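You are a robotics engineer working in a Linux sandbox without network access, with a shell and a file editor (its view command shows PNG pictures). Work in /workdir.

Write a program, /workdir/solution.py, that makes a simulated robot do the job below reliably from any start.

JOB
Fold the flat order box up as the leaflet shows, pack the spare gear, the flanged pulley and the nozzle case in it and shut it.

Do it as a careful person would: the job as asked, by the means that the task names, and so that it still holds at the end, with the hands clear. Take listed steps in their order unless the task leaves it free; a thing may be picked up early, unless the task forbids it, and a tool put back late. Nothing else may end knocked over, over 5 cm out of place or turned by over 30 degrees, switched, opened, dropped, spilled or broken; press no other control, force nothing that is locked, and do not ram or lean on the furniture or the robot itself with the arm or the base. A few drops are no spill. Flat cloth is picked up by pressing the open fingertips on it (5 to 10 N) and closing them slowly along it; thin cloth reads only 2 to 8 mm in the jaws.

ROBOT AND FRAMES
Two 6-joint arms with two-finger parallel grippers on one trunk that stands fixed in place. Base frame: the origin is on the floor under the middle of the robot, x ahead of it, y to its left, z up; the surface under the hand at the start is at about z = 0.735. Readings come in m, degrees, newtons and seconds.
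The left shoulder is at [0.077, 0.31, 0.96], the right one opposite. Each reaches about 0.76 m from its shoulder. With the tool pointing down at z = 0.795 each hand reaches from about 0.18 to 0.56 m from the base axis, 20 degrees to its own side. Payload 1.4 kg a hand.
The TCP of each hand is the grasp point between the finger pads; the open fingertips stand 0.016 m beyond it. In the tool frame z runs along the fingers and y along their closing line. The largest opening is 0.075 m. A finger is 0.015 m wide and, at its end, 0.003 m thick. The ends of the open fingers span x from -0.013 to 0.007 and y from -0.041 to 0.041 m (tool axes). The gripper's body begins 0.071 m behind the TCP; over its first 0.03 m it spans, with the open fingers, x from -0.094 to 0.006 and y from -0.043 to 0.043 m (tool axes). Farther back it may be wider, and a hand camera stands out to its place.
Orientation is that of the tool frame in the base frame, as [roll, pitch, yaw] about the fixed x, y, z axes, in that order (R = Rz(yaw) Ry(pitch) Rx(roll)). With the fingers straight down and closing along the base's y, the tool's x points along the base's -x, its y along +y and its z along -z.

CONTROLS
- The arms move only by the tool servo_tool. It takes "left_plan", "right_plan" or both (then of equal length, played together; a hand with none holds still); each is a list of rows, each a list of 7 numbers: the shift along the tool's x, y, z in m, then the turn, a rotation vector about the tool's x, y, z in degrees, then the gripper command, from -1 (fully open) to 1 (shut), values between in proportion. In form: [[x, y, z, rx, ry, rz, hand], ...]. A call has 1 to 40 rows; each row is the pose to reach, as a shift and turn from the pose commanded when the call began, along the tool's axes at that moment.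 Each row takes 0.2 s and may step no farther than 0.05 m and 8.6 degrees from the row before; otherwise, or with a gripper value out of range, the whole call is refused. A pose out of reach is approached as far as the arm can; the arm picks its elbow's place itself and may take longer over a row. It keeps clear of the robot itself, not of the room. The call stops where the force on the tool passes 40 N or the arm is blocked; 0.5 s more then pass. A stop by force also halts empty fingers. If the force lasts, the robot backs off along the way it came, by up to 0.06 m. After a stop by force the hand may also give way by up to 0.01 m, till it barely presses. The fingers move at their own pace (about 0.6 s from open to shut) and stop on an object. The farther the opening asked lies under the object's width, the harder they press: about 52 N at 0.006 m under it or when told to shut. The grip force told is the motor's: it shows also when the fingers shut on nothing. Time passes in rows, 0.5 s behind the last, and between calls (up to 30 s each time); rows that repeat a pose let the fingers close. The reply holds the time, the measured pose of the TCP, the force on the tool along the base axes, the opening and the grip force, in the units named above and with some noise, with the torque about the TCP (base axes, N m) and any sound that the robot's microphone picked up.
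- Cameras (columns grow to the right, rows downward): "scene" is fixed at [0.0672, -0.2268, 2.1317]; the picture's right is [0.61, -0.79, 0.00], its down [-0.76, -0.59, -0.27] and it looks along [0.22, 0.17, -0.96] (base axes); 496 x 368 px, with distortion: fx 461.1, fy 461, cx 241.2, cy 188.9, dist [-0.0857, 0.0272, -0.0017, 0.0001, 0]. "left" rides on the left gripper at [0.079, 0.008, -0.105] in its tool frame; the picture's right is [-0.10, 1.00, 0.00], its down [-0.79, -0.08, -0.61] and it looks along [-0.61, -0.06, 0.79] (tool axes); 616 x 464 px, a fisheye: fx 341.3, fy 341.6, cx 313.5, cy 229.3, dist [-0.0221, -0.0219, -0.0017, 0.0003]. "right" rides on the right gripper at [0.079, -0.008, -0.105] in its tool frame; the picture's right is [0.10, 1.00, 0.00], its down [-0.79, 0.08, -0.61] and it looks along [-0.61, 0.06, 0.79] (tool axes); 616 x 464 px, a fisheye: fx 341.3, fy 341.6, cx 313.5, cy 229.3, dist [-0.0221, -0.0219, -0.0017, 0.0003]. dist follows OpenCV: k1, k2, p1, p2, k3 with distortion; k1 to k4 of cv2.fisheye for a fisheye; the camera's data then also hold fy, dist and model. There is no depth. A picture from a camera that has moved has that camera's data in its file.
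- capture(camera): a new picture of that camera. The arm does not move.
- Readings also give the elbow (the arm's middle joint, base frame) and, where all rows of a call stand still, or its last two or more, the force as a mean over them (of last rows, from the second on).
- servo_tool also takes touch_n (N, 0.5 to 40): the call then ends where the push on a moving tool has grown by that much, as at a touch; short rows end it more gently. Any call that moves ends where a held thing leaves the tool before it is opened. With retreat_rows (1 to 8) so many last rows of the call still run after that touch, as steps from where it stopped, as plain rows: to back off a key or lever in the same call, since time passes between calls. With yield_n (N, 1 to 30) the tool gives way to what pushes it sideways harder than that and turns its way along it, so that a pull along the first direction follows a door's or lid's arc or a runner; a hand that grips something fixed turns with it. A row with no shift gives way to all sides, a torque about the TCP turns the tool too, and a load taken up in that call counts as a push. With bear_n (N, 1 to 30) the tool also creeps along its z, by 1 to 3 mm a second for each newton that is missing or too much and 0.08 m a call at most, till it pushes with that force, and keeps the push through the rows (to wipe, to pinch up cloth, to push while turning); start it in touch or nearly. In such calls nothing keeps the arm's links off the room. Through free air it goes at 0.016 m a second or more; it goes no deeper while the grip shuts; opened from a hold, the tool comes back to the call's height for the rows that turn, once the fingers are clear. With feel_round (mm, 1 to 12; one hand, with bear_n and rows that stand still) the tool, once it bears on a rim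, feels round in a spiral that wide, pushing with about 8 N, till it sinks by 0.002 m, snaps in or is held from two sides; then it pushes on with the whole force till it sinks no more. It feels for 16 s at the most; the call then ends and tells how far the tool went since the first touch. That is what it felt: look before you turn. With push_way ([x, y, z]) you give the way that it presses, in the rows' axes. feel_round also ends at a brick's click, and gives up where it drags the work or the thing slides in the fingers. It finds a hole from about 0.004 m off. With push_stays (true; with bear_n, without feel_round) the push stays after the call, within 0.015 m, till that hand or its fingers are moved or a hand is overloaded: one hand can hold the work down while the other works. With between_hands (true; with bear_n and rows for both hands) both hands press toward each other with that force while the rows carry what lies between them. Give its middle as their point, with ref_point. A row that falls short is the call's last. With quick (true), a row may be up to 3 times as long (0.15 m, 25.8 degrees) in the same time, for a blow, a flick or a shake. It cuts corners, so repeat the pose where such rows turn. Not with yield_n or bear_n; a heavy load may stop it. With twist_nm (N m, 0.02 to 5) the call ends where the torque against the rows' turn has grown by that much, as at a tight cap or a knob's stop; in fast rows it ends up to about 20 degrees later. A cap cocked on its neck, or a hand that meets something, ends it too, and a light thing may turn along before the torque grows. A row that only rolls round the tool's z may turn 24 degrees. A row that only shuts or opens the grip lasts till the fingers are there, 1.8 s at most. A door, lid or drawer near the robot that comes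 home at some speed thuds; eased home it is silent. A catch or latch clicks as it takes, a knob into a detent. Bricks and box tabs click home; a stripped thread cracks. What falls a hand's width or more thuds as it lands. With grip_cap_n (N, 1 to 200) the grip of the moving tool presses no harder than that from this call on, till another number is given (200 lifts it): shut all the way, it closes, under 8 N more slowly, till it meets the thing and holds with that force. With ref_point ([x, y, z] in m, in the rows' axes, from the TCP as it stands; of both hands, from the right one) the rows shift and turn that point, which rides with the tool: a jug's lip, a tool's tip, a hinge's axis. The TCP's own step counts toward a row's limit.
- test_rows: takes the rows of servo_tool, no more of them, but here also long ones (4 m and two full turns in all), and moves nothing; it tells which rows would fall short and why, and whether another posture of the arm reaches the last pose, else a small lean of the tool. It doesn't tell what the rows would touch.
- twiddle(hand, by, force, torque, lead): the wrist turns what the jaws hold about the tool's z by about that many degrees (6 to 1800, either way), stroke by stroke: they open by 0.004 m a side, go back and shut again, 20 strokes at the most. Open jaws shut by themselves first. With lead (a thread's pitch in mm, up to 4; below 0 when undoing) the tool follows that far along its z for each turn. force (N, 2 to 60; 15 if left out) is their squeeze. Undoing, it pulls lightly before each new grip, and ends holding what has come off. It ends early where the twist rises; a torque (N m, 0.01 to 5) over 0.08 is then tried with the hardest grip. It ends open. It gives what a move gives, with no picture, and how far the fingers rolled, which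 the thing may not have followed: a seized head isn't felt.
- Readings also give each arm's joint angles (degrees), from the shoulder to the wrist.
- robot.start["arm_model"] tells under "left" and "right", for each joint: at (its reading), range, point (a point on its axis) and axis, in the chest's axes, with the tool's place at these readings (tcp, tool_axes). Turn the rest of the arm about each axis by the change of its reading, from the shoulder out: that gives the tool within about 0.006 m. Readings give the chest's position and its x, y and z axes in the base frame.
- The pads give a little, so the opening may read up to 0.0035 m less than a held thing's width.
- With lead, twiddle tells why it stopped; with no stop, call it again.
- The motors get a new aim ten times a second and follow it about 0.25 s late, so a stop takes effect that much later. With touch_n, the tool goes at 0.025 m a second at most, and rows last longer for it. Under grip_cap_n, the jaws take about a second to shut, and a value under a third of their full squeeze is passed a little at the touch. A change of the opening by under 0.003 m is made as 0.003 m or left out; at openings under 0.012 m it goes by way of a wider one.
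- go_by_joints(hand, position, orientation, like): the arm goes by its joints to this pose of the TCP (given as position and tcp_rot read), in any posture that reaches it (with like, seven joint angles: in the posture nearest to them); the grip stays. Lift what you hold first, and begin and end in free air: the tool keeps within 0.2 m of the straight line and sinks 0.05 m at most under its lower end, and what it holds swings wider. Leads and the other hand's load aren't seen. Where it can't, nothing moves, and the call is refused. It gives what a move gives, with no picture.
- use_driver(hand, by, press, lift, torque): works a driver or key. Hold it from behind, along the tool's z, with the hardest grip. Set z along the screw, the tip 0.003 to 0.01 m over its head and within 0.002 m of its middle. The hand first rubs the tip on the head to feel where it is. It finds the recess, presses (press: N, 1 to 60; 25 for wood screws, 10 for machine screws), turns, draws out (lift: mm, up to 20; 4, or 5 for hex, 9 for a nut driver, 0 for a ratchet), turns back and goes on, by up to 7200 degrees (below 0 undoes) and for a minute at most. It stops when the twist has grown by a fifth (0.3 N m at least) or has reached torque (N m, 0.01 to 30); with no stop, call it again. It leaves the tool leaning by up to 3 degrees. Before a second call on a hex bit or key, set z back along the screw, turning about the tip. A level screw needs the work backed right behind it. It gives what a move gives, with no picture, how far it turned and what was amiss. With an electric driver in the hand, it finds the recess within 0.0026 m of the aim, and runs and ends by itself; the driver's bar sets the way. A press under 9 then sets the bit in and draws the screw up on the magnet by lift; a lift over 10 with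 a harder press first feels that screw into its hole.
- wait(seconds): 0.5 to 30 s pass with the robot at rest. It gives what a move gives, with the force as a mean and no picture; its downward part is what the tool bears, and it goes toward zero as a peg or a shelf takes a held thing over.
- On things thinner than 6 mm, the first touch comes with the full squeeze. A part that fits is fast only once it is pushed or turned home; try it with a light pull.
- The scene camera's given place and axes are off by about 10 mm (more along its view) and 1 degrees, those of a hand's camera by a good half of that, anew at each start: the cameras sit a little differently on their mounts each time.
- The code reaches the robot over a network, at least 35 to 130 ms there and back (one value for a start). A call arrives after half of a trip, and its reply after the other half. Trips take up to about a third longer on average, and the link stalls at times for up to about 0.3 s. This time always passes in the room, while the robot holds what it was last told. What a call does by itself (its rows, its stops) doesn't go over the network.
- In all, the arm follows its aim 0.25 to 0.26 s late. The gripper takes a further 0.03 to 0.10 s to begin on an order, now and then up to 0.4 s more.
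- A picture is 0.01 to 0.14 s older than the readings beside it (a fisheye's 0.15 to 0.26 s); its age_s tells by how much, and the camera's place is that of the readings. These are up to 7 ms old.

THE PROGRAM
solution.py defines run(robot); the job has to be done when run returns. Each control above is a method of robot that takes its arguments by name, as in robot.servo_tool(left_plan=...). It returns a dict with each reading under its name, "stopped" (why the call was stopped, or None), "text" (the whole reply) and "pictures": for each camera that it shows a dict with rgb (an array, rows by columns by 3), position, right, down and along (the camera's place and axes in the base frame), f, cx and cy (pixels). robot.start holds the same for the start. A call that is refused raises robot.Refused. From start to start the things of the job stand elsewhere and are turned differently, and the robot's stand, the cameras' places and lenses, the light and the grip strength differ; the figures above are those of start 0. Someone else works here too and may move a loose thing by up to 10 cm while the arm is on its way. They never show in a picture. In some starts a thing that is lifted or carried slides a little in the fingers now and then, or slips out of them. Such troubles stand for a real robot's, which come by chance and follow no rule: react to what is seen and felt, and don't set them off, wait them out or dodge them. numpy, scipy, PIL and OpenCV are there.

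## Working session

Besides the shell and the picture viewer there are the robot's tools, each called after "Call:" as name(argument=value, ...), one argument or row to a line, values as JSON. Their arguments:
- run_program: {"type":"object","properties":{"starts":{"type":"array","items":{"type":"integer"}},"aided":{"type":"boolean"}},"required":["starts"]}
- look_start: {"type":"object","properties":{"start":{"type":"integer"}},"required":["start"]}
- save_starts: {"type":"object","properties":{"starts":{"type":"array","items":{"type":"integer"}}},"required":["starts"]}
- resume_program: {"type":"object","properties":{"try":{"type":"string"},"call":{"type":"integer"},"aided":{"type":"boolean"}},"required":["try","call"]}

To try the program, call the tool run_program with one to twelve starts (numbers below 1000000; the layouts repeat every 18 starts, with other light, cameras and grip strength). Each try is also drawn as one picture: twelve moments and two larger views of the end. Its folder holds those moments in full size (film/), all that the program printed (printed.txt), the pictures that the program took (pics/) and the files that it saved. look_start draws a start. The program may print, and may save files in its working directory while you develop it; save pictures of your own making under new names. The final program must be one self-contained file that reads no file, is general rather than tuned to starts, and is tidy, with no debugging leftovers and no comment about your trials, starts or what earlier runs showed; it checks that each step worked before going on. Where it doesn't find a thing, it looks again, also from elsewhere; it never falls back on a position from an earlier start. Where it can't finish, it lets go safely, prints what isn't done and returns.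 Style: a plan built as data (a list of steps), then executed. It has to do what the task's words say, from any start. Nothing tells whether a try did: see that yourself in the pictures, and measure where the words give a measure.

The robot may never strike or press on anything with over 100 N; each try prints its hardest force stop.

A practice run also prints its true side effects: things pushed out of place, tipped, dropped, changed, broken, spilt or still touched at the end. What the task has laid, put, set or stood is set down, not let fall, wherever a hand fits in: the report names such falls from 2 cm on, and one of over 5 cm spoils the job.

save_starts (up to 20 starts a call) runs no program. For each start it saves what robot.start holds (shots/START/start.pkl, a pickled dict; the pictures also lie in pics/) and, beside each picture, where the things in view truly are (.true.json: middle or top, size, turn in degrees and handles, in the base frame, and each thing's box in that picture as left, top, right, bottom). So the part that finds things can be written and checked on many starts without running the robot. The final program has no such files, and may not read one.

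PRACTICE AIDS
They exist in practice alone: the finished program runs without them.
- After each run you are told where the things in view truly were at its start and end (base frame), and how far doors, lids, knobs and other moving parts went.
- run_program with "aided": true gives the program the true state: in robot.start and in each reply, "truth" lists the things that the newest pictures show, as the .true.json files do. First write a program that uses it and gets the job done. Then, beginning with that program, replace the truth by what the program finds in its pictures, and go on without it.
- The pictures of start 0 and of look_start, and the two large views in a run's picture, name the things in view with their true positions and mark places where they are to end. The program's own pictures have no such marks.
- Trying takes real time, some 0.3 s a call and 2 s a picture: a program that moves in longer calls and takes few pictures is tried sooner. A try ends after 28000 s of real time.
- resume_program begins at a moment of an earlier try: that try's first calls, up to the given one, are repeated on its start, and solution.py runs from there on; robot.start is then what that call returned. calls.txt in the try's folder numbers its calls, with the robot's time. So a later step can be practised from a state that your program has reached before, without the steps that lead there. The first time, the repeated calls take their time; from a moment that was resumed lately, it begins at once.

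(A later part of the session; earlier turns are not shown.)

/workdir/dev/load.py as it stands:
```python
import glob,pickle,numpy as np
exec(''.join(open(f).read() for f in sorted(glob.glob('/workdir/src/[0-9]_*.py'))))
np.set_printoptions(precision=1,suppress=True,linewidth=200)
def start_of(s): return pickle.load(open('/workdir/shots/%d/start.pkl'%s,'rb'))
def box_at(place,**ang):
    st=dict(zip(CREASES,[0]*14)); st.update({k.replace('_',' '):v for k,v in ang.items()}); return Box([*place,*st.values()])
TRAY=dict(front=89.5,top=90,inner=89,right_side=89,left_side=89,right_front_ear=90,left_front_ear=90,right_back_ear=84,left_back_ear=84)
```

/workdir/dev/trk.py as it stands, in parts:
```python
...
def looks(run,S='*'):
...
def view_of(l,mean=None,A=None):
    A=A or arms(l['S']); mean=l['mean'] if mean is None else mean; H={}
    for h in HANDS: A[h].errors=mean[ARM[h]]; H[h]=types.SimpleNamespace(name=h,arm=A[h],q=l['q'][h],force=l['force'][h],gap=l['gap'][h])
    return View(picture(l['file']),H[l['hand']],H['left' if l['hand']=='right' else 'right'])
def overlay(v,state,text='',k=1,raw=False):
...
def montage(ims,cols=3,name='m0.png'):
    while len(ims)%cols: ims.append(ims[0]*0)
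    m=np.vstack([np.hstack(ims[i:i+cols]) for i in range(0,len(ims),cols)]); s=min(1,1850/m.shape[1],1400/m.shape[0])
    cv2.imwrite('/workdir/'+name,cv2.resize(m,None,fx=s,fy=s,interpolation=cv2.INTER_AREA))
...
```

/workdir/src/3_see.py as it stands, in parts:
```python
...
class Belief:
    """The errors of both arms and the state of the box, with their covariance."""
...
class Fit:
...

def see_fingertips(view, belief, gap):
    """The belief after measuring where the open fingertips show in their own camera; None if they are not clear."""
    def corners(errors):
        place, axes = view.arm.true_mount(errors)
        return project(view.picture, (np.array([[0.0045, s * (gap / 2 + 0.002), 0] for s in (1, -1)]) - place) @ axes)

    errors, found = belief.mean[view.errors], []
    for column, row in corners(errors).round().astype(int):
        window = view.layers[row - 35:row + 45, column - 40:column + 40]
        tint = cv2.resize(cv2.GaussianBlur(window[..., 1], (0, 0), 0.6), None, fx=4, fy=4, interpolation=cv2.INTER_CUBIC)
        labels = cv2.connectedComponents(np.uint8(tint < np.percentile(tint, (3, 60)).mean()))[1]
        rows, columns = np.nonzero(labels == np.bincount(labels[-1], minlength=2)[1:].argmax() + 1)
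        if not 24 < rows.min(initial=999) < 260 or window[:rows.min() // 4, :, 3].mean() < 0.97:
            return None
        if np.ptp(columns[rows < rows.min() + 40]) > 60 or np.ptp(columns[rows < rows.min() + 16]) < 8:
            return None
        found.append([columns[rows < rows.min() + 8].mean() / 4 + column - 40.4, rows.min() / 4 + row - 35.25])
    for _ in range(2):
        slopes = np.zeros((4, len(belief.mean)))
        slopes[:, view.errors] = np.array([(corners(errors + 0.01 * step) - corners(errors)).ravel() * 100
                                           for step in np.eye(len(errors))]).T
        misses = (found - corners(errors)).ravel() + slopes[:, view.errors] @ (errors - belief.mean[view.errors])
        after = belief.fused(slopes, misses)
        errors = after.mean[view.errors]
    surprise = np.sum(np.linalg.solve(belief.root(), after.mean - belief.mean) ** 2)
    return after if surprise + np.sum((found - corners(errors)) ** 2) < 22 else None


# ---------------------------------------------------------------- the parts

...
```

Call:
run_program(
  starts=[43,44,45,46,47,48],
  aided=true,
)

```text
start 43: the program ran to its end; ended at 1069 s after 455 calls; force stops 0; side effects: none; picture: runs/107_start43/film.png
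truly, at the start (base frame, m): flat order box middle [0.505, -0.191, 0.736], turned 164.0 degrees; spare gear middle [0.437, 0.154, 0.754], turned -96.0 degrees; flat order box inside top [0.505, -0.193, 0.738], turned 164.0 degrees; flanged pulley middle [0.52, 0.145, 0.754], turned -96.0 degrees; nozzle case middle [0.602, 0.135, 0.754], turned -92.0 degrees; flat order box right side middle [0.394, -0.16, 0.736], turned to 0.0 degrees (shut 90.0, open 0.0); flat order box right back ear middle [0.367, -0.256, 0.736], turned to 0.0 degrees (shut 90.0, open 0.0); flat order box right front ear middle [0.423, -0.061, 0.736], turned to -0.0 degrees (shut 90.0, open 0.0); flat order box back wall middle [0.478, -0.288, 0.736], turned to -0.0 degrees (shut 90.0, open 0.0); flat order box front wall middle [0.533, -0.095, 0.736], turned to -0.0 degrees (shut 90.0, open 0.0); flat order box right lid wing middle [0.349, -0.354, 0.736], turned to 0.0 degrees (shut 90.0, open 0.0); flat order box wall top middle [0.541, -0.068, 0.736], turned to -0.0 degrees (shut 90.0, open 0.0); flat order box inner wall middle [0.548, -0.042, 0.736], turned to 0.0 degrees (shut 90.0, open 0.0); flat order box lid middle [0.451, -0.38, 0.736], turned to 0.0 degrees (shut 90.0, open 0.0); flat order box left side middle [0.617, -0.223, 0.736], turned to 0.0 degrees (shut 90.0, open 0.0); flat order box left back ear middle [0.589, -0.32, 0.736], turned to 0.0 degrees (shut 90.0, open 0.0)
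truly, at the end (base frame, m): flat order box inside top [0.398, -0.103, 0.738], turned 174.0 degrees; order board middle [0.515, 0.145, 0.74], turned -96.0 degrees; flat order box wall top middle [0.405, -0.028, 0.784], turned to 90.6 degrees (shut 90.0, open 0.0); flat order box right back ear middle [0.327, -0.168, 0.761], turned to 89.4 degrees (shut 90.0, open 0.0); flat order box front wall middle [0.406, -0.025, 0.761], turned to 89.4 degrees (shut 90.0, open 0.0); flat order box back wall middle [0.391, -0.179, 0.761], turned to 87.5 degrees (shut 90.0, open 0.0); flat order box inner wall middle [0.405, -0.032, 0.761], turned to 88.6 degrees (shut 90.0, open 0.0); flat order box lid flap middle [0.405, -0.037, 0.761], turned to 85.6 degrees (shut 90.0, open 0.0); flat order box lid middle [0.398, -0.109, 0.783], turned to 94.0 degrees (shut 90.0, open 0.0); flat order box right lid wing middle [0.311, -0.098, 0.764], turned to 89.9 degrees (shut 90.0, open 0.0); flat order box right side middle [0.307, -0.093, 0.761], turned to 89.5 degrees (shut 90.0, open 0.0); flat order box left side middle [0.49, -0.111, 0.761], turned to 89.5 degrees (shut 90.0, open 0.0)
truly, parts that move: flat order box right side turns from 90 (shut) to 0 (open) degrees: 0 at the start, 0 to 153.2 on the way, 89.5 at the end; flat order box right back ear turns from 90 (shut) to 0 (open) degrees: 0 at the start, -43.4 to 158.4 on the way, 89.4 at the end; flat order box right front ear turns from 90 (shut) to 0 (open) degrees: -0 at the start, -43 to 157.1 on the way, 89.6 at the end; flat order box back wall turns from 90 (shut) to 0 (open) degrees: -0 at the start, -0.3 to 90.5 on the way, 87.5 at the end; flat order box front wall turns from 90 (shut) to 0 (open) degrees: -0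 at the start, -1.9 to 90.5 on the way, 89.4 at the end; flat order box right lid wing turns from 90 (shut) to 0 (open) degrees: 0 at the start, 0 to 166 on the way, 89.9 at the end; flat order box wall top turns from 90 (shut) to 0 (open) degrees: -0 at the start, -0.2 to 98.4 on the way, 90.6 at the end; flat order box inner wall turns from 90 (shut) to 0 (open) degrees: 0 at the start, -1.4 to 110.5 on the way, 88.6 at the end

start 44: the program ran to its end; ended at 1077 s after 467 calls; force stops 1, the hardest at 40 N; side effects: none; picture: runs/107_start44/film.png
truly, at the start (base frame, m): flat order box middle [0.46, -0.178, 0.736], turned -176.0 degrees; spare gear middle [0.404, 0.126, 0.754], turned -80.0 degrees; flat order box inside top [0.46, -0.18, 0.738], turned -176.0 degrees; flanged pulley middle [0.486, 0.141, 0.754], turned -80.0 degrees; nozzle case middle [0.567, 0.155, 0.754], turned -76.0 degrees; flat order box right side middle [0.345, -0.187, 0.736], turned to 0.0 degrees (shut 90.0, open 0.0); flat order box right front ear middle [0.338, -0.084, 0.736], turned to -0.0 degrees (shut 90.0, open 0.0); flat order box right back ear middle [0.352, -0.286, 0.736], turned to 0.0 degrees (shut 90.0, open 0.0); flat order box front wall middle [0.453, -0.078, 0.736], turned to -0.0 degrees (shut 90.0, open 0.0); flat order box wall top middle [0.451, -0.051, 0.736], turned to -0.0 degrees (shut 90.0, open 0.0); flat order box inner wall middle [0.449, -0.024, 0.736], turned to 0.0 degrees (shut 90.0, open 0.0); flat order box back wall middle [0.467, -0.279, 0.736], turned to -0.0 degrees (shut 90.0, open 0.0); flat order box right lid wing middle [0.369, -0.385, 0.736], turned to 0.0 degrees (shut 90.0, open 0.0); flat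 order box left side middle [0.576, -0.17, 0.736], turned to 0.0 degrees (shut 90.0, open 0.0); flat order box lid middle [0.474, -0.374, 0.736], turned to 0.0 degrees (shut 90.0, open 0.0); flat order box left front ear middle [0.568, -0.068, 0.736], turned to -0.0 degrees (shut 90.0, open 0.0)
truly, at the end (base frame, m): flat order box inside top [0.389, -0.092, 0.738], turned 176.0 degrees; order board middle [0.481, 0.14, 0.74], turned -80.0 degrees; flat order box wall top middle [0.395, -0.017, 0.785], turned to 90.5 degrees (shut 90.0, open 0.0); flat order box right back ear middle [0.319, -0.158, 0.761], turned to 89.4 degrees (shut 90.0, open 0.0); flat order box front wall middle [0.395, -0.013, 0.761], turned to 89.4 degrees (shut 90.0, open 0.0); flat order box inner wall middle [0.395, -0.02, 0.761], turned to 88.6 degrees (shut 90.0, open 0.0); flat order box back wall middle [0.383, -0.167, 0.761], turned to 87.5 degrees (shut 90.0, open 0.0); flat order box lid flap middle [0.394, -0.025, 0.76], turned to 85.2 degrees (shut 90.0, open 0.0); flat order box right lid wing middle [0.304, -0.088, 0.764], turned to 94.3 degrees (shut 90.0, open 0.0); flat order box right side middle [0.298, -0.083, 0.761], turned to 89.6 degrees (shut 90.0, open 0.0); flat order box lid middle [0.389, -0.097, 0.782], turned to 94.5 degrees (shut 90.0, open 0.0); flat order box left lid wing middle [0.474, -0.101, 0.764], turned to 94.2 degrees (shut 90.0, open 0.0); flat order box left side middle [0.481, -0.097, 0.761], turned to 89.6 degrees (shut 90.0, open 0.0)
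truly, parts that move: flat order box right side turns from 90 (shut) to 0 (open) degrees: 0 at the start, 0 to 148 on the way, 89.6 at the end; flat order box right front ear turns from 90 (shut) to 0 (open) degrees: -0 at the start, -24.6 to 156.8 on the way, 89.6 at the end; flat order box right back ear turns from 90 (shut) to 0 (open) degrees: 0 at the start, -24.8 to 158.9 on the way, 89.4 at the end; flat order box front wall turns from 90 (shut) to 0 (open) degrees: -0 at the start, -8.4 to 91.2 on the way, 89.4 at the end; flat order box wall top turns from 90 (shut) to 0 (open) degrees: -0 at the start, -0.2 to 98.6 on the way, 90.5 at the end; flat order box inner wall turns from 90 (shut) to 0 (open) degrees: 0 at the start, -0.4 to 111.1 on the way, 88.6 at the end; flat order box back wall turns from 90 (shut) to 0 (open) degrees: -0 at the start, -1.1 to 90.5 on the way, 87.5 at the end; flat order box right lid wing turns from 90 (shut) to 0 (open) degrees: 0 at the start, 0 to 172 on the way, 94.3 at the end

start 45: the program ran to its end; ended at 1058 s after 448 calls; force stops 0; side effects: none; picture: runs/107_start45/film.png
truly, at the start (base frame, m): flat order box middle [0.451, -0.17, 0.736], turned 173.0 degrees; spare gear middle [0.403, 0.182, 0.754], turned -109.0 degrees; flat order box inside top [0.451, -0.172, 0.738], turned 173.0 degrees; flanged pulley middle [0.481, 0.155, 0.754], turned -109.0 degrees; nozzle case middle [0.56, 0.128, 0.754], turned -105.0 degrees; flat order box right side middle [0.336, -0.157, 0.736], turned to 0.0 degrees (shut 90.0, open 0.0); flat order box right back ear middle [0.325, -0.256, 0.736], turned to 0.0 degrees (shut 90.0, open 0.0); flat order box back wall middle [0.439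, -0.27, 0.736], turned to -0.0 degrees (shut 90.0, open 0.0); flat order box right front ear middle [0.348, -0.055, 0.736], turned to -0.0 degrees (shut 90.0, open 0.0); flat order box front wall middle [0.463, -0.07, 0.736], turned to -0.0 degrees (shut 90.0, open 0.0); flat order box right lid wing middle [0.323, -0.356, 0.736], turned to 0.0 degrees (shut 90.0, open 0.0); flat order box wall top middle [0.466, -0.043, 0.736], turned to -0.0 degrees (shut 90.0, open 0.0); flat order box lid middle [0.428, -0.365, 0.736], turned to 0.0 degrees (shut 90.0, open 0.0); flat order box inner wall middle [0.469, -0.016, 0.736], turned to 0.0 degrees (shut 90.0, open 0.0); flat order box left side middle [0.566, -0.184, 0.736], turned to 0.0 degrees (shut 90.0, open 0.0); flat order box left back ear middle [0.554, -0.283, 0.736], turned to 0.0 degrees (shut 90.0, open 0.0)
truly, at the end (base frame, m): flat order box middle [0.399, -0.094, 0.736], turned 174.0 degrees; flat order box inside top [0.399, -0.096, 0.738], turned 174.0 degrees; order board middle [0.477, 0.157, 0.74], turned -109.0 degrees; flat order box wall top middle [0.407, -0.021, 0.784], turned to 91.1 degrees (shut 90.0, open 0.0); flat order box right back ear middle [0.327, -0.161, 0.761], turned to 89.4 degrees (shut 90.0, open 0.0); flat order box front wall middle [0.407, -0.018, 0.761], turned to 89.4 degrees (shut 90.0, open 0.0); flat order box inner wall middle [0.406, -0.025, 0.761], turned to 88.0 degrees (shut 90.0, open 0.0); flat order box back wall middle [0.391, -0.171, 0.761], turned to 87.7 degrees (shut 90.0, open 0.0); flat order box lid flap middle [0.406, -0.029, 0.758], turned to 84.8 degrees (shut 90.0, open 0.0); flat order box right side middle [0.308, -0.085, 0.761], turned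 to 89.7 degrees (shut 90.0, open 0.0); flat order box lid middle [0.398, -0.101, 0.781], turned to 94.9 degrees (shut 90.0, open 0.0); flat order box right lid wing middle [0.313, -0.09, 0.763], turned to 93.7 degrees (shut 90.0, open 0.0); flat order box left lid wing middle [0.484, -0.108, 0.763], turned to 92.0 degrees (shut 90.0, open 0.0)
truly, parts that move: flat order box right side turns from 90 (shut) to 0 (open) degrees: 0 at the start, 0 to 152.6 on the way, 89.7 at the end; flat order box right back ear turns from 90 (shut) to 0 (open) degrees: 0 at the start, -41.7 to 158.8 on the way, 89.4 at the end; flat order box back wall turns from 90 (shut) to 0 (open) degrees: -0 at the start, -0.9 to 90.5 on the way, 87.7 at the end; flat order box right front ear turns from 90 (shut) to 0 (open) degrees: -0 at the start, -41.3 to 157.1 on the way, 89.6 at the end; flat order box front wall turns from 90 (shut) to 0 (open) degrees: -0 at the start, -7.5 to 90.5 on the way, 89.4 at the end; flat order box right lid wing turns from 90 (shut) to 0 (open) degrees: 0 at the start, 0 to 172 on the way, 93.7 at the end; flat order box wall top turns from 90 (shut) to 0 (open) degrees: -0 at the start, -0.2 to 98.3 on the way, 91.1 at the end; flat order box lid turns from 90 (shut) to 0 (open) degrees: 0 at the start, -0.4 to 94.9 on the way, 94.9 at the end

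start 46: the program ran to its end; ended at 1091 s after 479 calls; force stops 0; side effects: none; picture: runs/107_start46/film.png
truly, at the start (base frame, m): flat order box middle [0.48, -0.173, 0.736], turned 167.0 degrees; spare gear middle [0.41, 0.168, 0.754], turned -86.0 degrees; flat order box inside top [0.48, -0.174, 0.738], turned 167.0 degrees; flanged pulley middle [0.492, 0.174, 0.754], turned -86.0 degrees; nozzle case middle [0.575, 0.18, 0.754], turned -82.0 degrees; flat order box right side middle [0.367, -0.148, 0.736], turned to 0.0 degrees (shut 90.0, open 0.0); flat order box right front ear middle [0.39, -0.048, 0.736], turned to -0.0 degrees (shut 90.0, open 0.0); flat order box right back ear middle [0.346, -0.246, 0.736], turned to 0.0 degrees (shut 90.0, open 0.0); flat order box front wall middle [0.502, -0.074, 0.736], turned to -0.0 degrees (shut 90.0, open 0.0); flat order box wall top middle [0.508, -0.048, 0.736], turned to -0.0 degrees (shut 90.0, open 0.0); flat order box inner wall middle [0.514, -0.021, 0.736], turned to 0.0 degrees (shut 90.0, open 0.0); flat order box back wall middle [0.458, -0.271, 0.736], turned to -0.0 degrees (shut 90.0, open 0.0); flat order box right lid wing middle [0.334, -0.345, 0.736], turned to 0.0 degrees (shut 90.0, open 0.0); flat order box left side middle [0.593, -0.198, 0.736], turned to 0.0 degrees (shut 90.0, open 0.0); flat order box left front ear middle [0.615, -0.098, 0.736], turned to -0.0 degrees (shut 90.0, open 0.0); flat order box lid middle [0.438, -0.364, 0.736], turned to 0.0 degrees (shut 90.0, open 0.0)
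truly, at the end (base frame, m): flat order box inside top [0.397, -0.094, 0.738], turned 175.0 degrees; order board middle [0.487, 0.174, 0.74], turned -86.0 degrees; flat order box wall top middle [0.404, -0.019, 0.784], turned to 92.6 degrees (shut 90.0, open 0.0); flat order box front wall middle [0.405, -0.015, 0.761], turned to 89.4 degrees (shut 90.0, open 0.0); flat order box right back ear middle [0.326, -0.159, 0.761], turned to 89.4 degrees (shut 90.0, open 0.0); flat order box inner wall middle [0.404, -0.022, 0.761], turned to 86.6 degrees (shut 90.0, open 0.0); flat order box lid flap middle [0.404, -0.027, 0.759], turned to 85.0 degrees (shut 90.0, open 0.0); flat order box back wall middle [0.39, -0.169, 0.761], turned to 87.5 degrees (shut 90.0, open 0.0); flat order box right side middle [0.306, -0.083, 0.761], turned to 89.6 degrees (shut 90.0, open 0.0); flat order box right lid wing middle [0.312, -0.088, 0.763], turned to 93.6 degrees (shut 90.0, open 0.0); flat order box lid middle [0.397, -0.099, 0.782], turned to 94.7 degrees (shut 90.0, open 0.0); flat order box left side middle [0.489, -0.1, 0.761], turned to 89.6 degrees (shut 90.0, open 0.0); flat order box left lid wing middle [0.483, -0.105, 0.763], turned to 93.6 degrees (shut 90.0, open 0.0)
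truly, parts that move: flat order box right side turns from 90 (shut) to 0 (open) degrees: 0 at the start, 0 to 152.8 on the way, 89.6 at the end; flat order box right front ear turns from 90 (shut) to 0 (open) degrees: -0 at the start, -41.6 to 157.6 on the way, 89.6 at the end; flat order box right back ear turns from 90 (shut) to 0 (open) degrees: 0 at the start, -42 to 158.9 on the way, 89.4 at the end; flat order box front wall turns from 90 (shut) to 0 (open) degrees: -0 at the start, -5.4 to 90.5 on the way, 89.4 at the end; flat order box wall top turns from 90 (shut) to 0 (open) degrees: -0 at the start, -0.2 to 98.3 on the way, 92.6 at the end; flat order box inner wall turns from 90 (shut) to 0 (open) degrees: 0 at the start, -1.5 to 105.4 on the way, 86.6 at the end; flat order box back wall turns from 90 (shut) to 0 (open) degrees: -0 at the start, -0.9 to 90.5 on the way, 87.5 at the end; flat order box right lid wing turns from 90 (shut) to 0 (open) degrees: 0 at the start, 0 to 172 on the way, 93.6 at the end

start 47: the program ran to its end; ended at 1015 s after 440 calls; force stops 0; side effects: none; picture: runs/107_start47/film.png
truly, at the start (base frame, m): flat order box middle [0.47, -0.181, 0.736], turned 169.0 degrees; spare gear middle [0.398, 0.122, 0.754], turned -77.0 degrees; flat order box inside top [0.47, -0.182, 0.738], turned 169.0 degrees; flanged pulley middle [0.479, 0.14, 0.754], turned -77.0 degrees; nozzle case middle [0.56, 0.158, 0.754], turned -73.0 degrees; flat order box right side middle [0.356, -0.159, 0.736], turned to 0.0 degrees (shut 90.0, open 0.0); flat order box right back ear middle [0.338, -0.258, 0.736], turned to 0.0 degrees (shut 90.0, open 0.0); flat order box right front ear middle [0.375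, -0.059, 0.736], turned to -0.0 degrees (shut 90.0, open 0.0); flat order box back wall middle [0.452, -0.28, 0.736], turned to -0.0 degrees (shut 90.0, open 0.0); flat order box front wall middle [0.489, -0.082, 0.736], turned to -0.0 degrees (shut 90.0, open 0.0); flat order box wall top middle [0.494, -0.055, 0.736], turned to -0.0 degrees (shut 90.0, open 0.0); flat order box right lid wing middle [0.33, -0.357, 0.736], turned to 0.0 degrees (shut 90.0, open 0.0); flat order box inner wall middle [0.499, -0.028, 0.736], turned to 0.0 degrees (shut 90.0, open 0.0); flat order box lid middle [0.434, -0.373, 0.736], turned to 0.0 degrees (shut 90.0, open 0.0); flat order box left side middle [0.584, -0.202, 0.736], turned to 0.0 degrees (shut 90.0, open 0.0); flat order box left back ear middle [0.565, -0.3, 0.736], turned to 0.0 degrees (shut 90.0, open 0.0)
truly, at the end (base frame, m): flat order box inside top [0.407, -0.093, 0.738], turned 176.0 degrees; order board middle [0.474, 0.139, 0.74], turned -77.0 degrees; flat order box wall top middle [0.413, -0.018, 0.785], turned to 89.4 degrees (shut 90.0, open 0.0); flat order box front wall middle [0.413, -0.015, 0.761], turned to 89.4 degrees (shut 90.0, open 0.0); flat order box right back ear middle [0.337, -0.16, 0.761], turned to 89.4 degrees (shut 90.0, open 0.0); flat order box inner wall middle [0.412, -0.022, 0.761], turned to 89.7 degrees (shut 90.0, open 0.0); flat order box lid flap middle [0.412, -0.027, 0.762], turned to 86.1 degrees (shut 90.0, open 0.0); flat order box back wall middle [0.402, -0.169, 0.761], turned to 87.5 degrees (shut 90.0, open 0.0); flat order box right side middle [0.316, -0.085, 0.761], turned to 89.4 degrees (shut 90.0, open 0.0); flat order box right lid wing middle [0.321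, -0.09, 0.765], turned to 93.2 degrees (shut 90.0, open 0.0); flat order box lid middle [0.407, -0.099, 0.783], turned to 93.6 degrees (shut 90.0, open 0.0); flat order box left side middle [0.499, -0.098, 0.761], turned to 89.4 degrees (shut 90.0, open 0.0)
truly, parts that move: flat order box right side turns from 90 (shut) to 0 (open) degrees: 0 at the start, 0 to 149.8 on the way, 89.4 at the end; flat order box right back ear turns from 90 (shut) to 0 (open) degrees: 0 at the start, -30.9 to 159.2 on the way, 89.4 at the end; flat order box right front ear turns from 90 (shut) to 0 (open) degrees: -0 at the start, -30.6 to 156.8 on the way, 89.6 at the end; flat order box back wall turns from 90 (shut) to 0 (open) degrees: -0 at the start, -0.9 to 90.5 on the way, 87.5 at the end; flat order box front wall turns from 90 (shut) to 0 (open) degrees: -0 at the start, -5.9 to 90.5 on the way, 89.4 at the end; flat order box wall top turns from 90 (shut) to 0 (open) degrees: -0 at the start, -0.2 to 98.3 on the way, 89.4 at the end; flat order box right lid wing turns from 90 (shut) to 0 (open) degrees: 0 at the start, -0.1 to 172 on the way, 93.2 at the end; flat order box inner wall turns from 90 (shut) to 0 (open) degrees: 0 at the start, -1.1 to 112.7 on the way, 89.7 at the end

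start 48: the program ran to its end; ended at 199 s after 73 calls; force stops 0; side effects: none; picture: runs/107_start48/film.png
truly, at the start (base frame, m): flat order box middle [0.458, -0.189, 0.736], turned -150.0 degrees; spare gear middle [0.406, 0.13, 0.754], turned -88.0 degrees; flat order box inside top [0.459, -0.191, 0.738], turned -150.0 degrees; flanged pulley middle [0.489, 0.132, 0.754], turned -88.0 degrees; nozzle case middle [0.572, 0.135, 0.754], turned -84.0 degrees; flat order box right front ear middle [0.307, -0.158, 0.736], turned to -0.0 degrees (shut 90.0, open 0.0); flat order box right side middle [0.358, -0.247, 0.736], turned to 0.0 degrees (shut 90.0, open 0.0); flat order box front wall middle [0.408, -0.102, 0.736], turned to -0.0 degrees (shut 90.0, open 0.0); flat order box wall top middle [0.394, -0.078, 0.736], turned to -0.0 degrees (shut 90.0, open 0.0); flat order box inner wall middle [0.381, -0.055, 0.736], turned to 0.0 degrees (shut 90.0, open 0.0); flat order box right back ear middle [0.409, -0.334, 0.736], turned to 0.0 degrees (shut 90.0, open 0.0); flat order box left front ear middle [0.507, -0.043, 0.736], turned to -0.0 degrees (shut 90.0, open 0.0); flat order box back wall middle [0.509, -0.276, 0.736], turned to -0.0 degrees (shut 90.0, open 0.0); flat order box left side middle [0.559, -0.131, 0.736], turned to 0.0 degrees (shut 90.0, open 0.0); flat order box right lid wing middle [0.467, -0.414, 0.736], turned to 0.0 degrees (shut 90.0, open 0.0); flat order box left back ear middle [0.609, -0.218, 0.736], turned to 0.0 degrees (shut 90.0, open 0.0)
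truly, at the end (base frame, m): flat order box middle [0.458, -0.189, 0.736], turned -150.0 degrees; spare gear middle [0.406, 0.13, 0.754], turned -88.0 degrees; flat order box inside top [0.459, -0.191, 0.738], turned -150.0 degrees; flanged pulley middle [0.489, 0.132, 0.754], turned -88.0 degrees; nozzle case middle [0.572, 0.135, 0.754], turned -84.0 degrees; flat order box right back ear middle [0.409, -0.334, 0.736], turned to 0.0 degrees (shut 90.0, open 0.0); order board middle [0.484, 0.132, 0.74], turned -88.0 degrees; flat order box right lid wing middle [0.467, -0.414, 0.736], turned to 0.0 degrees (shut 90.0, open 0.0); flat order box right side middle [0.358, -0.247, 0.736], turned to 0.0 degrees (shut 90.0, open 0.0); flat order box right front ear middle [0.307, -0.158, 0.736], turned to -0.0 degrees (shut 90.0, open 0.0); flat order box back wall middle [0.509, -0.276, 0.736], turned to -0.0 degrees (shut 90.0, open 0.0); flat order box lid middle [0.557, -0.359, 0.736], turned to 0.0 degrees (shut 90.0, open 0.0); flat order box inner wall middle [0.381, -0.055, 0.736], turned to 0.0 degrees (shut 90.0, open 0.0); flat order box lid flap middle [0.602, -0.438, 0.736], turned to 0.0 degrees (shut 90.0, open 0.0); flat order box wall top middle [0.394, -0.078, 0.736], turned to -0.0 degrees (shut 90.0, open 0.0); flat order box left front ear middle [0.507, -0.043, 0.736], turned to -0.0 degrees (shut 90.0, open 0.0)
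truly, parts that move: flat order box right front ear turns from 90 (shut) to 0 (open) degrees: -0 at the start, -0 to -0 on the way, -0 at the end; flat order box right side turns from 90 (shut) to 0 (open) degrees: 0 at the start, 0 to 0 on the way, 0 at the end; flat order box front wall turns from 90 (shut) to 0 (open) degrees: -0 at the start, -0 to -0 on the way, -0 at the end; flat order box wall top turns from 90 (shut) to 0 (open) degrees: -0 at the start, -0 to -0 on the way, -0 at the end; flat order box inner wall turns from 90 (shut) to 0 (open) degrees: 0 at the start, 0 to 0 on the way, 0 at the end; flat order box right back ear turns from 90 (shut) to 0 (open) degrees: 0 at the start, 0 to 0 on the way, 0 at the end; flat order box left front ear turns from 90 (shut) to 0 (open) degrees: -0 at the start, -0 to -0 on the way, -0 at the end; flat order box back wall turns from 90 (shut) to 0 (open) degrees: -0 at the start, -0 to -0 on the way, -0 at the end
```

```bash
cd /workdir; python3 lg.py 107 | cut -c1-800; python3 lg.py 107 48 0:1 | cut -c1-150 | head -24
```

```text
43: [] [1] rs19, rs33, [2] rs35, ls3, ls18, ls32, [3] rs88, !l104:rs+9 rs45, ls88 lfe-12 lbe-13, [4] rs83 rfe-10 rbe-11, rs89 rfe-21 rbe-22, [5] rfe82, [6] rbe82, [7] lbe81, [8] lfe79, [9] t3, t6, t8, [10] t61, [11] f40 t47, [12] f90 t81 i90, !l255:i-9 [13] [14] b18 l30 fl3, b16 l31 fl2, b16 l31 fl3, [15] b42 l37, [16] l30 rw77, !r322:b-7l+7fl+11 [17] !r324:fl+11 l27 rw92, !r328:fl+8 [18] !r330:fl+8 b32 lw84, !r335:fl+10 [19] !r337:fl+10 b35 l28 lw92, !r341:fl+7 [20] !r345:fl+7 b25 l37 fl50, [21] !l363:l+9 [22] [23] fl50, fl50, fl50, [24] fl49, b45 l39, !r420:fl-10 [25] !l423:fl-10 fl52, !r426:l+7 l66, l69 fl64, b87 l94 fl88, [26] <LEFT []>
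44: [] [1] rs7, rs20, rs35, [2] rs35, ls13, ls25, ls36, [3] rs79, rs45, ls88 lfe-13 lbe-13, [4] rs86 rfe-11 rbe-13, [5] rfe82, [6] rs82, rs83, rbe83, [7] lbe80, lbe84, [8] lfe80, [9] t4, t5, t8, [10] t61, [11] f39 t47, [12] <RECOVER ['a move was stopped: stopped in row 3 (left hand): the force > f119, !r283:f+29t-32i-97rs-8rfe-8lfe-12 f119, !r283:f+29t-32i-97rs-8rfe-8lfe-12 [13] rs86, !l286:f+29t-33i-97 ?l286.75 !r292:f+28t-35i-95 ?r292.71 [14] b20 l31 fl1, [15] b39 l36, !r321:l+7 [16] rw78, [17] l29 rw96, [18] lw79, [19] lw93, [20] b37 l31 fl56, [21] [22] [23] l26 fl55, [24] fl54, b45 l36, [25] l62, l65 fl67, b87 l89 fl88, [26] fl88, l93, <LEFT []>
45: [] [1] rs19, rs34, [2] rs35, ls12, ls28, ls41, [3] rs80, rs46, ls87 lfe-12 lbe-17, [4] rs83 rfe-10 rbe-14, rs89 rfe-20 rbe-22, [5] rfe82, [6] rbe82, [7] lbe80, lbe84, [8] lfe80, [9] t3, t7, t10, [10] t59, [11] f42 t47, [12] f90 t81 i91, !l268:i-7 [13] [14] b27 l31 fl1, [15] b41 l35, [16] l30 rw76, [17] l27 rw95, [18] lw84, [19] lw93, [20] b33 l32 fl51, [21] [22] [23] fl51, fl51, fl51, [24] fl52, b45 l34, [25] l60, l60 fl71, b88 l89 fl88, [26] fl86, l93, <LEFT []>
46: [] [1] rs16, rs30, [2] rs33, ls1, ls16, ls32, [3] rs80, rs44, ls89 lfe-17 lbe-15, [4] rs83 rfe-10 rbe-10, rs90 rfe-21 rbe-22, [5] rs88 rfe81, [6] rbe82, [7] lbe80, lbe84, [8] lfe79, [9] t4, t7, t9, [10] t61, [11] f40 t48, [12] f89 t81 i94, [13] [14] b29 l29 fl1, [15] ?r288.73 b42 l35, [16] rw79, !r303:l+8 [17] b34 rw93, [18] b32 lw81, [19] lw93, [20] b31 l35 fl54, [21] [22] <RECOVER ['the flanged pulley is not in the fingers']> b31 l34, b31 l34, <RECOVER ['the flanged pulley is not in the fingers']> b31 l34, b31 l34, f88, [23] [24] b46 l34, [25] l60, l63 fl68, b88 l87 fl88, [26] fl87, b91 l91, <LEFT []>
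47: [] [1] rs16, rs31, [2] rs29, ls8, ls26, rs31, ls37, [3] rs83, rs44, ls86 lfe-10 lbe-16, [4] lbe-12, rs83 rfe-9 rbe-10, rs87 rfe-13 rbe-14, [5] rfe82, [6] rbe82, [7] lbe79, lbe83, [8] lfe79, [9] t1, t4, t9, [10] t61, [11] f42 t43, [12] f89 t82 i96, [13] [14] b31 l31 fl0, [15] !r296:l+8 b41 l34, !r302:b-7l+8 [16] rw82, !r311:l+7 [17] b36 rw95, !r317:l+7 [18] b32 lw79, [19] b30 lw93, [20] b34 l32 fl54, [21] [22] [23] fl53, [24] fl53, b45 l33, [25] l62, l66 fl74, b93 l88 fl88, [26] <LEFT []>
48: [] <LEFT ['find the box']>
00 find the box (call 0, 0s) @458,-189,210
r3 n233 .93 | E 13,-3,-2
r5 n166 .90 | E 13,-5,-2
r7 n169 .92 | E 11,-3,-1
r9 n151 .88 | E 12,-4,-1
r11 n177 .92 | E 11,-4,-1
l14 n187 .94 | E 7,-3,-1
l14 n187 .94 | E 10,-3,-1
l16 n186 .94 | E 12,-2,-1
l18 n193 .97 | E 12,-2,-1
l20 n170 .94 | E 11,0,0
l22 n140 .93 | E 11,1,0
r25 n231 .92 | E 10,2,0
r25 n231 .92 | E 12,1,0
r27 n163 .85 | E 11,0,0
r29 n169 .91 | E 11,0,0
r31 n151 .92 | E 11,0,0
r33 n177 .90 | E 11,0,0
l36 n178 .95 | E 11,-1,0
l36 n179 .95 | E 11,0,0
l38 n190 .95 | E 11,0,0
l40 n200 .98 | E 11,0,0
l42 n169 .94 | E 11,0,0
l44 n139 .94 | E 11,0,0
```

```bash
cd /workdir && sed -n '/^22 pack/,/^23 pack/p' runs/107_start46/full.txt | cut -c1-150 | grep -v "^     r" | head -90
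```

```text
22 pack the flanged pulley (call 351, 845s) 
  part pulley None 492,174,746,94,0
     l 54,-234,221 e 1,-1,-1 F 0,0,-2 R 3,-2,1 w75 
  part pulley 494,179,746,157 492,174,746,94,0
     l -33,-290,218 e -3,0,2 F 0,0,2 R -4,1,-2 w75 
  part pulley 492,178,746,172 492,174,746,94,0
   # left 27 80,30,200
     l -49,-285,57 e 2,1,2 F -1,0,-2 R -2,0,2 w75 
     l -47,-284,56 e 0,0,2 F 1,0,1 R 2,0,-1 w75 
  l358 n25 .89 rfe~90(7) |  | E 1,0,0 i+4 l+4 lfe+4
  part pulley 482,177,746,77 492,174,746,94,0
     l -48,-281,34 e -2,0,4 F 0,0,-1 R -2,1,1 w75 
     l -47,-282,33 e -4,1,4 F 1,0,3 R 4,-1,-2 w75 
     l -62,-280,15 e -1,0,1 F 0,0,0 R -2,1,1 w0 
  RECOVER ['the flanged pulley is not in the fingers'] 
     l -62,-281,15 e -1,1,1 F 0,0,0 R -2,0,1 w20 
     l -44,-284,49 e 1,2,1 F 2,0,3 R 2,0,-1 w20 
     l -41,-282,230 e -2,0,3 F 2,0,4 R -1,1,-2 w20 
     l 101,-368,186 e -1,-2,-1 F 0,0,-1 R 2,-1,1 w75 
  r371 n160 .91 i~89(3) b~31 l~34 rfe~90(7) |  | E 1,2,0 b-3 l+5
  r371 n159 .92 i~89(3) b~31 l~34 rfe~90(7) |  | E 1,1,0 b-3 l+5
     l -19,-286,220 e -4,0,0 F 0,0,3 R -3,2,-1 w75 
  part pulley 519,173,746,158 517,173,746,140,0
   # left 27 80,30,200
     l -75,-280,58 e 0,0,0 F 0,0,-1 R 2,-1,2 w75 
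  l376 n17 .90 rfe~90(7) |  | E 1,1,0 b-3 l+5 lfe+4
  part pulley 503,179,746,73 517,173,746,140,0
     l -71,-283,38 e 0,0,0 F -1,0,-2 R 0,-1,2 w75 
     l -84,-283,15 e 0,0,1 F -1,0,-1 R -2,0,2 w0 
  RECOVER ['the flanged pulley is not in the fingers'] 
     l -84,-283,15 e 1,1,0 F -1,0,-1 R -3,1,1 w20 
     l -65,-286,50 e 1,2,0 F 1,0,1 R 4,-1,-2 w20 
     l -64,-286,227 e 0,2,3 F 1,0,2 R 0,-1,-2 w20 
     l 100,-368,187 e 1,-1,-2 F 0,0,-3 R 2,0,0 w75 
  r388 n150 .94 i~86(3) b~31 l~34 rfe~90(7) |  | E 2,1,0 l+4
  r388 n150 .94 i~86(3) b~31 l~34 rfe~90(7) |  | E 1,1,0 l+4
     l -41,-288,220 e -2,-1,0 F 0,0,2 R -3,1,-1 w75 
  part pulley 536,170,746,177 534,170,746,146,0
   # left 26 80,30,200
     l -90,-278,60 e 1,-1,-1 F -1,0,-3 R 1,0,1 w75 
     l -89,-278,59 e -1,-1,0 F -1,0,-3 R 1,1,1 w75 
  l394 n14 .90 rfe~90(8) |  | E 1,1,0 b-3 l+5 lfe+4
  part pulley 526,178,746,69 534,170,746,146,0
     l -92,-284,38 e 0,-2,-1 F -2,0,-4 R -2,0,2 w75 
     l -92,-286,38 e 0,1,0 F -2,0,-4 R 0,-1,1 w75 
     l -105,-285,15 e 0,1,1 F -1,0,-1 R -2,0,1 w42 
     l -32,-5,74 e 2,-1,-2 F -1,2,-5 R 2,-3,1 w42 
  l399 n173 .90 f~88 rfe~90(8) |  | E 1,1,0 l+4 lfe+4
     l -38,16,31 e -1,2,-1 F -1,1,-1 R -4,4,1 w42 
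     l -38,17,28 e 0,1,1 F -1,1,-2 R -3,3,-1 w42 
     l -39,18,29 e 0,0,0 F -1,1,-1 R -1,0,-1 w42 
     l -43,29,7 e 0,1,1 F -1,1,-5 R -3,3,4 w42 
     l -44,30,6 e 1,-1,2 F 0,0,0 R 0,0,0 w56 
     l -34,16,79 e -4,0,4 F 0,-1,4 R 0,-1,-2 w75 
  l406 n150 .91 rfe~90(8) |  | E 1,3,0 l+3 lfe+4
  part pulley 443,-136,736,96 441,-138,738,81,0
23 pack the nozzle case (call 406, 961s) 
```

```bash
cd /workdir && sed -n '/^12 roll/,/^14 raise/p' runs/107_start44/full.txt | cut -c1-170; sed -n '/^14 raise/,/^15 stand/p' runs/107_start43/full.txt | cut -c1-150 | head -24
```

```text
12 roll the front wall over the ears (call 250, 606s) 
     l 2,-155,111 e -2,0,2 F 0,0,-1 R -4,3,0 w48 
  l252 n118 .92  |  | E 6,-3,-1 ls+4
     l 0,-153,75 e 0,-1,-1 F 0,0,-3 R 0,-2,1 w48 
     l 0,-153,73 e 0,-1,0 F 0,0,-2 R 0,0,0 w48 
     l -1,-123,80 e 1,2,1 F 0,1,1 R -4,6,0 w48 f=50 t=52 
     l -1,-100,78 e 1,4,2 F 1,1,2 R -5,7,0 w48 f=60 t=66 ls=81 lfe=83 
     l -1,-79,69 e 1,3,1 F 1,1,1 R -5,8,1 w48 f=73 t=76 i=5 rfe=90 lfe=87 
     l -1,-63,61 e 2,1,-2 F 0,1,-1 R -2,6,3 w48 f=86 i=7 rs=83 rfe=106 ls=84 lfe=102 
     l -1,-56,51 e 1,1,-4 F 0,2,-4 R 2,-2,6 w48 f=91 t=84 i=11 rs=90 rfe=109 ls=90 lfe=106 
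     l -1,-52,43 e 1,-4,-4 F 0,2,-9 R -2,5,9 w44 t=88 i=18 rfe=103 lfe=100 
     l -1,-53,43 e 1,-4,-14 F 0,2,-11 R 2,0,13 w43 i=20 rs=92 
     l 2,-56,49 e -2,-2,0 F 0,6,2 R 0,2,0 w42 t=74 i=10 rfe=95 lfe=95 
     l 1,-54,44 e -1,-3,-1 F 0,5,0 R -2,6,4 w42 t=88 rfe=93 lfe=93 
     l -1,-52,35 e 1,-3,6 F 0,1,-4 R -2,3,5 w45 t=98 i=17 rfe=90 lfe=90 
     l 0,-53,30 e 0,-4,5 F 0,1,-5 R 3,-2,6 w42 i=26 
   !! stopped in row 2 (left hand): the held thing left the tool; the commanded pose is now the measured one
     l 0,-55,27 e 0,-5,-3 F 0,2,-8 R -1,3,8 w36 i=35 
     r -1,40,8 e 2,1,-2 F 0,0,-20 R -2,0,22 w0 
     l 0,-55,27 e 0,-5,-3 F 0,2,-8 R -1,3,8 w36 
   !! stopped in row 2 (left hand): the held thing left the tool; the commanded pose is now the measured one
     l -1,-59,21 e 1,-4,-4 F 0,2,-5 R -2,4,6 w28 i=51 
     r 0,40,8 e 1,1,-2 F 0,-1,-21 R -2,1,24 w0 
     l -1,-59,21 e 1,-4,-4 F 0,2,-5 R -2,4,6 w28 
     l -2,-70,21 e 2,-1,0 F 0,0,0 R 0,1,3 w9 t=69 i=111 
   !! heard: click, click
     l -2,-71,23 e 2,-2,-1 F 0,0,-14 R -3,4,15 w9 t=80 i=101 
   !! stopped in row 3 (left hand): the force on the tool passed its limit at 40 N (the readings are from after the stop); the commanded pose is now the measured one
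     l 0,-76,6 e 0,0,0 F 0,0,0 R 2,-2,1 w19 @402,-158,199 f=90 i=99 
  RECOVER ['a move was stopped: stopped in row 3 (left hand): the force on the tool passed its limit at 40 N (the readings are from after the stop); the commanded pose is
     l 0,-84,7 e 0,8,-1 F 0,1,-3 R -2,2,2 w39 
     l 13,-75,38 e 0,2,6 F 0,0,3 R 0,1,-1 w39 
     l 13,-76,82 e 1,3,7 F 1,0,4 R -4,4,-1 w39 
     r 3,39,8 e 0,-2,1 F 0,0,1 R 0,1,1 w20 @406,-157,199 
     r 10,68,32 e -2,-3,5 F 1,1,6 R 3,-1,-2 w20 rbe=80 
     r 10,68,123 e -1,-3,5 F 1,1,6 R 2,0,-2 w20 
     l -65,-445,184 e 1,0,1 F 0,0,0 R 2,-1,1 w75 
     r 34,2,187 e -1,0,1 F 0,0,0 R 2,0,0 w75 
  r283 n206 .79 f~119 | @406,-157,199 rbe=80  | E 6,-3,-1 f+29 t-32 i-97 rs-8 rfe-8 ls-4 lfe-12
  r283 n205 .78 f~119 |  | E 6,-3,-1 f+29 t-32 i-97 rs-8 rfe-8 ls-4 lfe-12
     r 222,224,214 e -1,-1,1 F 0,0,1 R 2,0,2 w75 
13 press the tabs home (call 284, 668s) 
     l 23,-70,64 e 0,-3,-3 F -1,0,-1 R 0,0,2 w40 
  l286 n155 .75 rs~86 |  | E 8,-5,-1 f+29 t-33 i-97 rs-4 rfe-7 lfe-9
     l 0,-70,23 e 0,-3,-1 F 0,0,-1 R -1,0,1 w9 @407,-161,199 
     l 6,-77,25 e 3,-5,-3 F 1,0,-8 R 3,-2,9 w9 @399,-157,197 
     l 29,-74,71 e 1,1,3 F 0,0,3 R 1,-2,-1 w36 @395,-150,197 t=82 
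     l -46,-439,185 e 1,0,0 F 0,0,1 R 2,0,0 w75 
   # right 36 0,0,90
     r 1,-72,72 e -1,0,0 F 0,0,-1 R 1,0,1 w0 
  r292 n90 .71  | @395,-150,197  | E 8,-9,-1 f+28 t-35 i-95 rfe-6 lfe-10
     r 1,-73,60 e -1,1,0 F -1,1,-3 R 0,1,1 w0 
     r 0,-72,60 e 0,0,0 F 0,0,-1 R 3,4,0 w0 
     r -1,-71,52 e 1,-1,0 F 0,0,-27 R -2,0,27 w0 t=93 i=86 
     r 1,-70,90 e -1,-2,2 F 0,0,3 R -2,0,-1 w0 
14 raise the back wall and the lid (call 296, 698s) t=93 i=86 
14 raise the back wall and the lid (call 264, 609s) t=92 i=87 
     r 202,239,218 e 0,2,-3 F 0,-1,-2 R 3,0,1 w75 
     l 25,-72,59 e -2,-1,2 F 0,0,0 R -2,5,1 w40 
  l267 n134 .95 rfe~89(6) lfe~89(6) |  | E -1,2,0 
     l 0,-70,22 e 0,-3,0 F 0,0,-1 R 0,0,0 w9 @411,-163,194 
   # right 10 50,-45,1
     r 82,256,210 e 0,2,-2 F 2,2,5 R -1,2,-1 w70 
     l 0,-81,22 e 0,-4,-1 F 1,-2,3 R 1,-3,-1 w9 @408,-151,194 t32
     l 0,-83,21 e 0,-2,0 F 2,-4,4 R 2,-3,-2 w9 @407,-149,194 t32
     r 50,232,189 e 0,3,-2 F 2,1,3 R 0,-2,0 w2 fl=14 t32
     l 2,-69,22 e -2,-4,0 F 0,-1,-3 R -2,5,5 w9 @412,-163,194 l=29 fl=-0 t2
     r 49,229,147 e 1,-4,3 F 3,0,4 R 2,-3,0 w2 t2
     r 52,65,204 e -2,-5,6 F 0,-4,2 R 3,-2,-1 w2 @413,-167,194 i=89 l=54 fl=-13 rbe=86 t4
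     r 49,108,176 e 1,-2,5 F 7,-2,4 R 1,-2,6 w2 @412,-162,194 l=80 fl=-11 rbe=82 
     r 51,136,187 e -1,-1,8 F 11,-1,15 R -1,1,-3 w2 l=59 fl=-2 t2
     r 50,134,244 e 0,1,1 F 9,-1,12 R 0,-1,-3 w40 b=16 fl=1 
     r 128,69,219 e 1,2,1 F -5,1,-8 R 2,1,1 w40 
  r279 n159 .95 b~18 l~30 fl~3(3) rfe~89(6) lfe~89(6) | @412,-163,194 i=89 b=16 l=59  | E -3,1,0 
     r 201,235,218 e 0,3,-3 F 0,-1,0 R -3,3,-4 w75 
   # right 13 50,-45,1
     r 82,256,211 e 0,2,-3 F 2,2,4 R -3,4,0 w70 
     l 0,-83,21 e 0,-2,0 F 1,-2,3 R 1,-1,2 w9 @408,-151,193 t32
     l 1,-83,22 e -1,-2,0 F 2,-3,4 R 2,-1,-1 w9 t32
     r 51,231,188 e -1,3,-1 F 2,1,3 R 0,0,0 w0 l=33 t32
```

```bash
cd /workdir && cat dev/trk.py | head -40; ls runs/107_start48/pics | head -30 | tr '\n' ' '; cat /tmp/t5.py
```

```text
# offline tracker harness
exec(open('/workdir/dev/load.py').read())
import json,sys,time,types
_z=open('/workdir/src/z_dev.py').read(); exec(_z[_z.index('NAMES='):_z.index('OPT=')])
def picture(f):
    p=json.load(open(f[:-4]+'.json')); p=dict(p); p['rgb']=cv2.imread(f)[...,::-1].copy()
    p.setdefault('fy',p['f']); return p
_S={}
def arms(S):
    if S not in _S: _S[S]=start_of(S)
    return {h:Arm(_S[S],h) for h in HANDS}
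def looks(run,S='*'):
    d=glob.glob('/workdir/runs/%03d_start%s'%(run,S))[0]; S=int(d.split('start')[-1]); L=pickle.load(open(d+'/looks.pkl','rb'))
    F=sorted((x for x in glob.glob(d+'/pics/*.png') if '/000_' not in x),key=lambda x:int(x.split('/')[-1].split('_')[0])); off=0
    if L and 'cap' in L[0]:
        for l in L: l['file']=F[len(F)-max(x['cap'] for x in L)+l['cap']-1] if 0 else F[l['cap']-1]; l['S']=S; l['name']='%d/%d/%d'%(run,S,l['n'])
        return L
    F=dict(zip([int(x.split()[0]) for x in open(d+'/calls.txt') if 'capture' in x][::-1],F[::-1]))
    if L and not all(l['n'] in F and l['hand'] in F[l['n']] for l in L): off=[o for o in sorted(range(-700,700),key=abs) if all(l['n']+o in F and l['hand'] in F[l['n']+o] for l in L)][0]
    for l in L: l['file']=F[l['n']+off]; l['S']=S; l['name']='%d/%d/%d'%(run,S,l['n'])
    return L
def view_of(l,mean=None,A=None):
    A=A or arms(l['S']); mean=l['mean'] if mean is None else mean; H={}
    for h in HANDS: A[h].errors=mean[ARM[h]]; H[h]=types.SimpleNamespace(name=h,arm=A[h],q=l['q'][h],force=l['force'][h],gap=l['gap'][h])
    return View(picture(l['file']),H[l['hand']],H['left' if l['hand']=='right' else 'right'])
def overlay(v,state,text='',k=1,raw=False):
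    im=(255*np.clip(v.picture['rgb'][...,::-1]/np.percentile(v.picture['rgb'][v.free],75)*0.6,0,1)**0.8).astype(np.uint8); im[~v.free]=im[~v.free]*0.6+[60,0,0]
    im=cv2.resize(im,None,fx=k,fy=k,interpolation=cv2.INTER_CUBIC); L=v.lines(Box(state[BOX]),*v.lens(state[v.errors]))
    if len(L.weight) and not raw:
        c,al,st=L.centre,L.along,L.streak; m,g=v.marks(L); no=np.hypot(0.8,0.5*L.scale); tot=(np.exp(g-0.5*(m/no[:,None])**2)/(2.5*no[:,None])).sum(1)+0.3
        for c,a,s,t in zip(c,al,st,tot):
            P=lambda x:np.int32(((x+.5)*k-.5)*16).tolist()
            cv2.line(im,P(c-a*.6),P(c+a*.6),((255,255,0) if s else (0,255,0)) if t>1 else (0,0,255),1,cv2.LINE_AA,4)
    im=im[::-1,::-1].copy(); cv2.putText(im,text,(5,im.shape[0]-8),0,0.6,(0,255,255),2); return im
def montage(ims,cols=3,name='m0.png'):
    while len(ims)%cols: ims.append(ims[0]*0)
    m=np.vstack([np.hstack(ims[i:i+cols]) for i in range(0,len(ims),cols)]); s=min(1,1850/m.shape[1],1400/m.shape[0])
    cv2.imwrite('/workdir/'+name,cv2.resize(m,None,fx=s,fy=s,interpolation=cv2.INTER_AREA))
def cal_belief(l):
    b=Belief(); b.mean=l['mean'].copy(); b.cov=l['cov'].copy(); n=2*len(ERROR_MEAN); b.cov[:n]=0; b.cov[:,:n]=0
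000_left.json 000_left.png 000_right.json 000_right.png 000_scene.json 000_scene.png 003_right.json 003_right.png 006_right.json 006_right.png 009_right.json 009_right.png 011_right.json 011_right.png 014_right.json 014_right.png 018_left.json 018_left.png 021_left.json 021_left.png 024_left.json 024_left.png 026_left.json 026_left.png 029_left.json 029_left.png 033_right.json 033_right.png 036_right.json 036_right.png exec(open('/workdir/dev/trk.py').read())
ims=[]; K=1.5 if len(sys.argv)<=5 else 1
for a in sys.argv[1:]:
    run,S,n=a.split('/'); l=[l for l in looks(int(run),S) if l['n']==int(n)][0]; v=view_of(l); ims.append(overlay(v,l['after'],a,k=K))
montage(ims,2 if K>1 else 3)
```

```bash
cd /workdir && cat > /tmp/g1.py <<'E'
exec(open('/workdir/dev/trk.py').read())
import inspect
L=looks(107,48); ims=[]
src=open('/workdir/src/3_see.py').read(); f=src[src.index('def see_fingertips'):src.index('# ---------------------------------------------------------------- the parts')]
f=f.replace("            return None\n        if np.ptp","            return 'A %d %.2f'%(rows.min(initial=999),window[:rows.min() // 4, :, 3].mean())\n        if np.ptp").replace("            return None\n        found","            return 'B %d %d'%(np.ptp(columns[rows < rows.min() + 40]),np.ptp(columns[rows < rows.min() + 16]))\n        found").replace("return after if surprise + np.sum((found - corners(errors)) ** 2) < 22 else None","return 'S %.1f %.1f'%(surprise,np.sum((found - corners(errors)) ** 2))")
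exec(f)
for l in L[:12]:
    v=view_of(l); b=Belief(); b.mean=l['mean'].copy(); b.cov=l['cov'].astype(float); r=see_fingertips(v,b,l['gap'][l['hand']]); print(l['hand'],l['n'],r)
    if l['n'] in(3,7,14,20): ims.append(overlay(v,l['after'],str(l['n']),raw=True))
l=[l for l in looks(107,46) if l['n']==358][0]; ims.append(overlay(view_of(l),l['after'],'358',raw=True))
l=[l for l in looks(107,46) if l['n']==376][0]; ims.append(overlay(view_of(l),l['after'],'376',raw=True))
montage(ims,3)
E
python3 /tmp/g1.py
```

```text
Traceback (most recent call last):
  File "/tmp/g1.py", line 8, in <module>
    v=view_of(l); b=Belief(); b.mean=l['mean'].copy(); b.cov=l['cov'].astype(float); r=see_fingertips(v,b,l['gap'][l['hand']]); print(l['hand'],l['n'],r)
  File "<string>", line 23, in view_of
  File "<string>", line 10, in arms
  File "<string>", line 4, in start_of
FileNotFoundError: [Errno 2] No such file or directory: '/workdir/shots/48/start.pkl'
```

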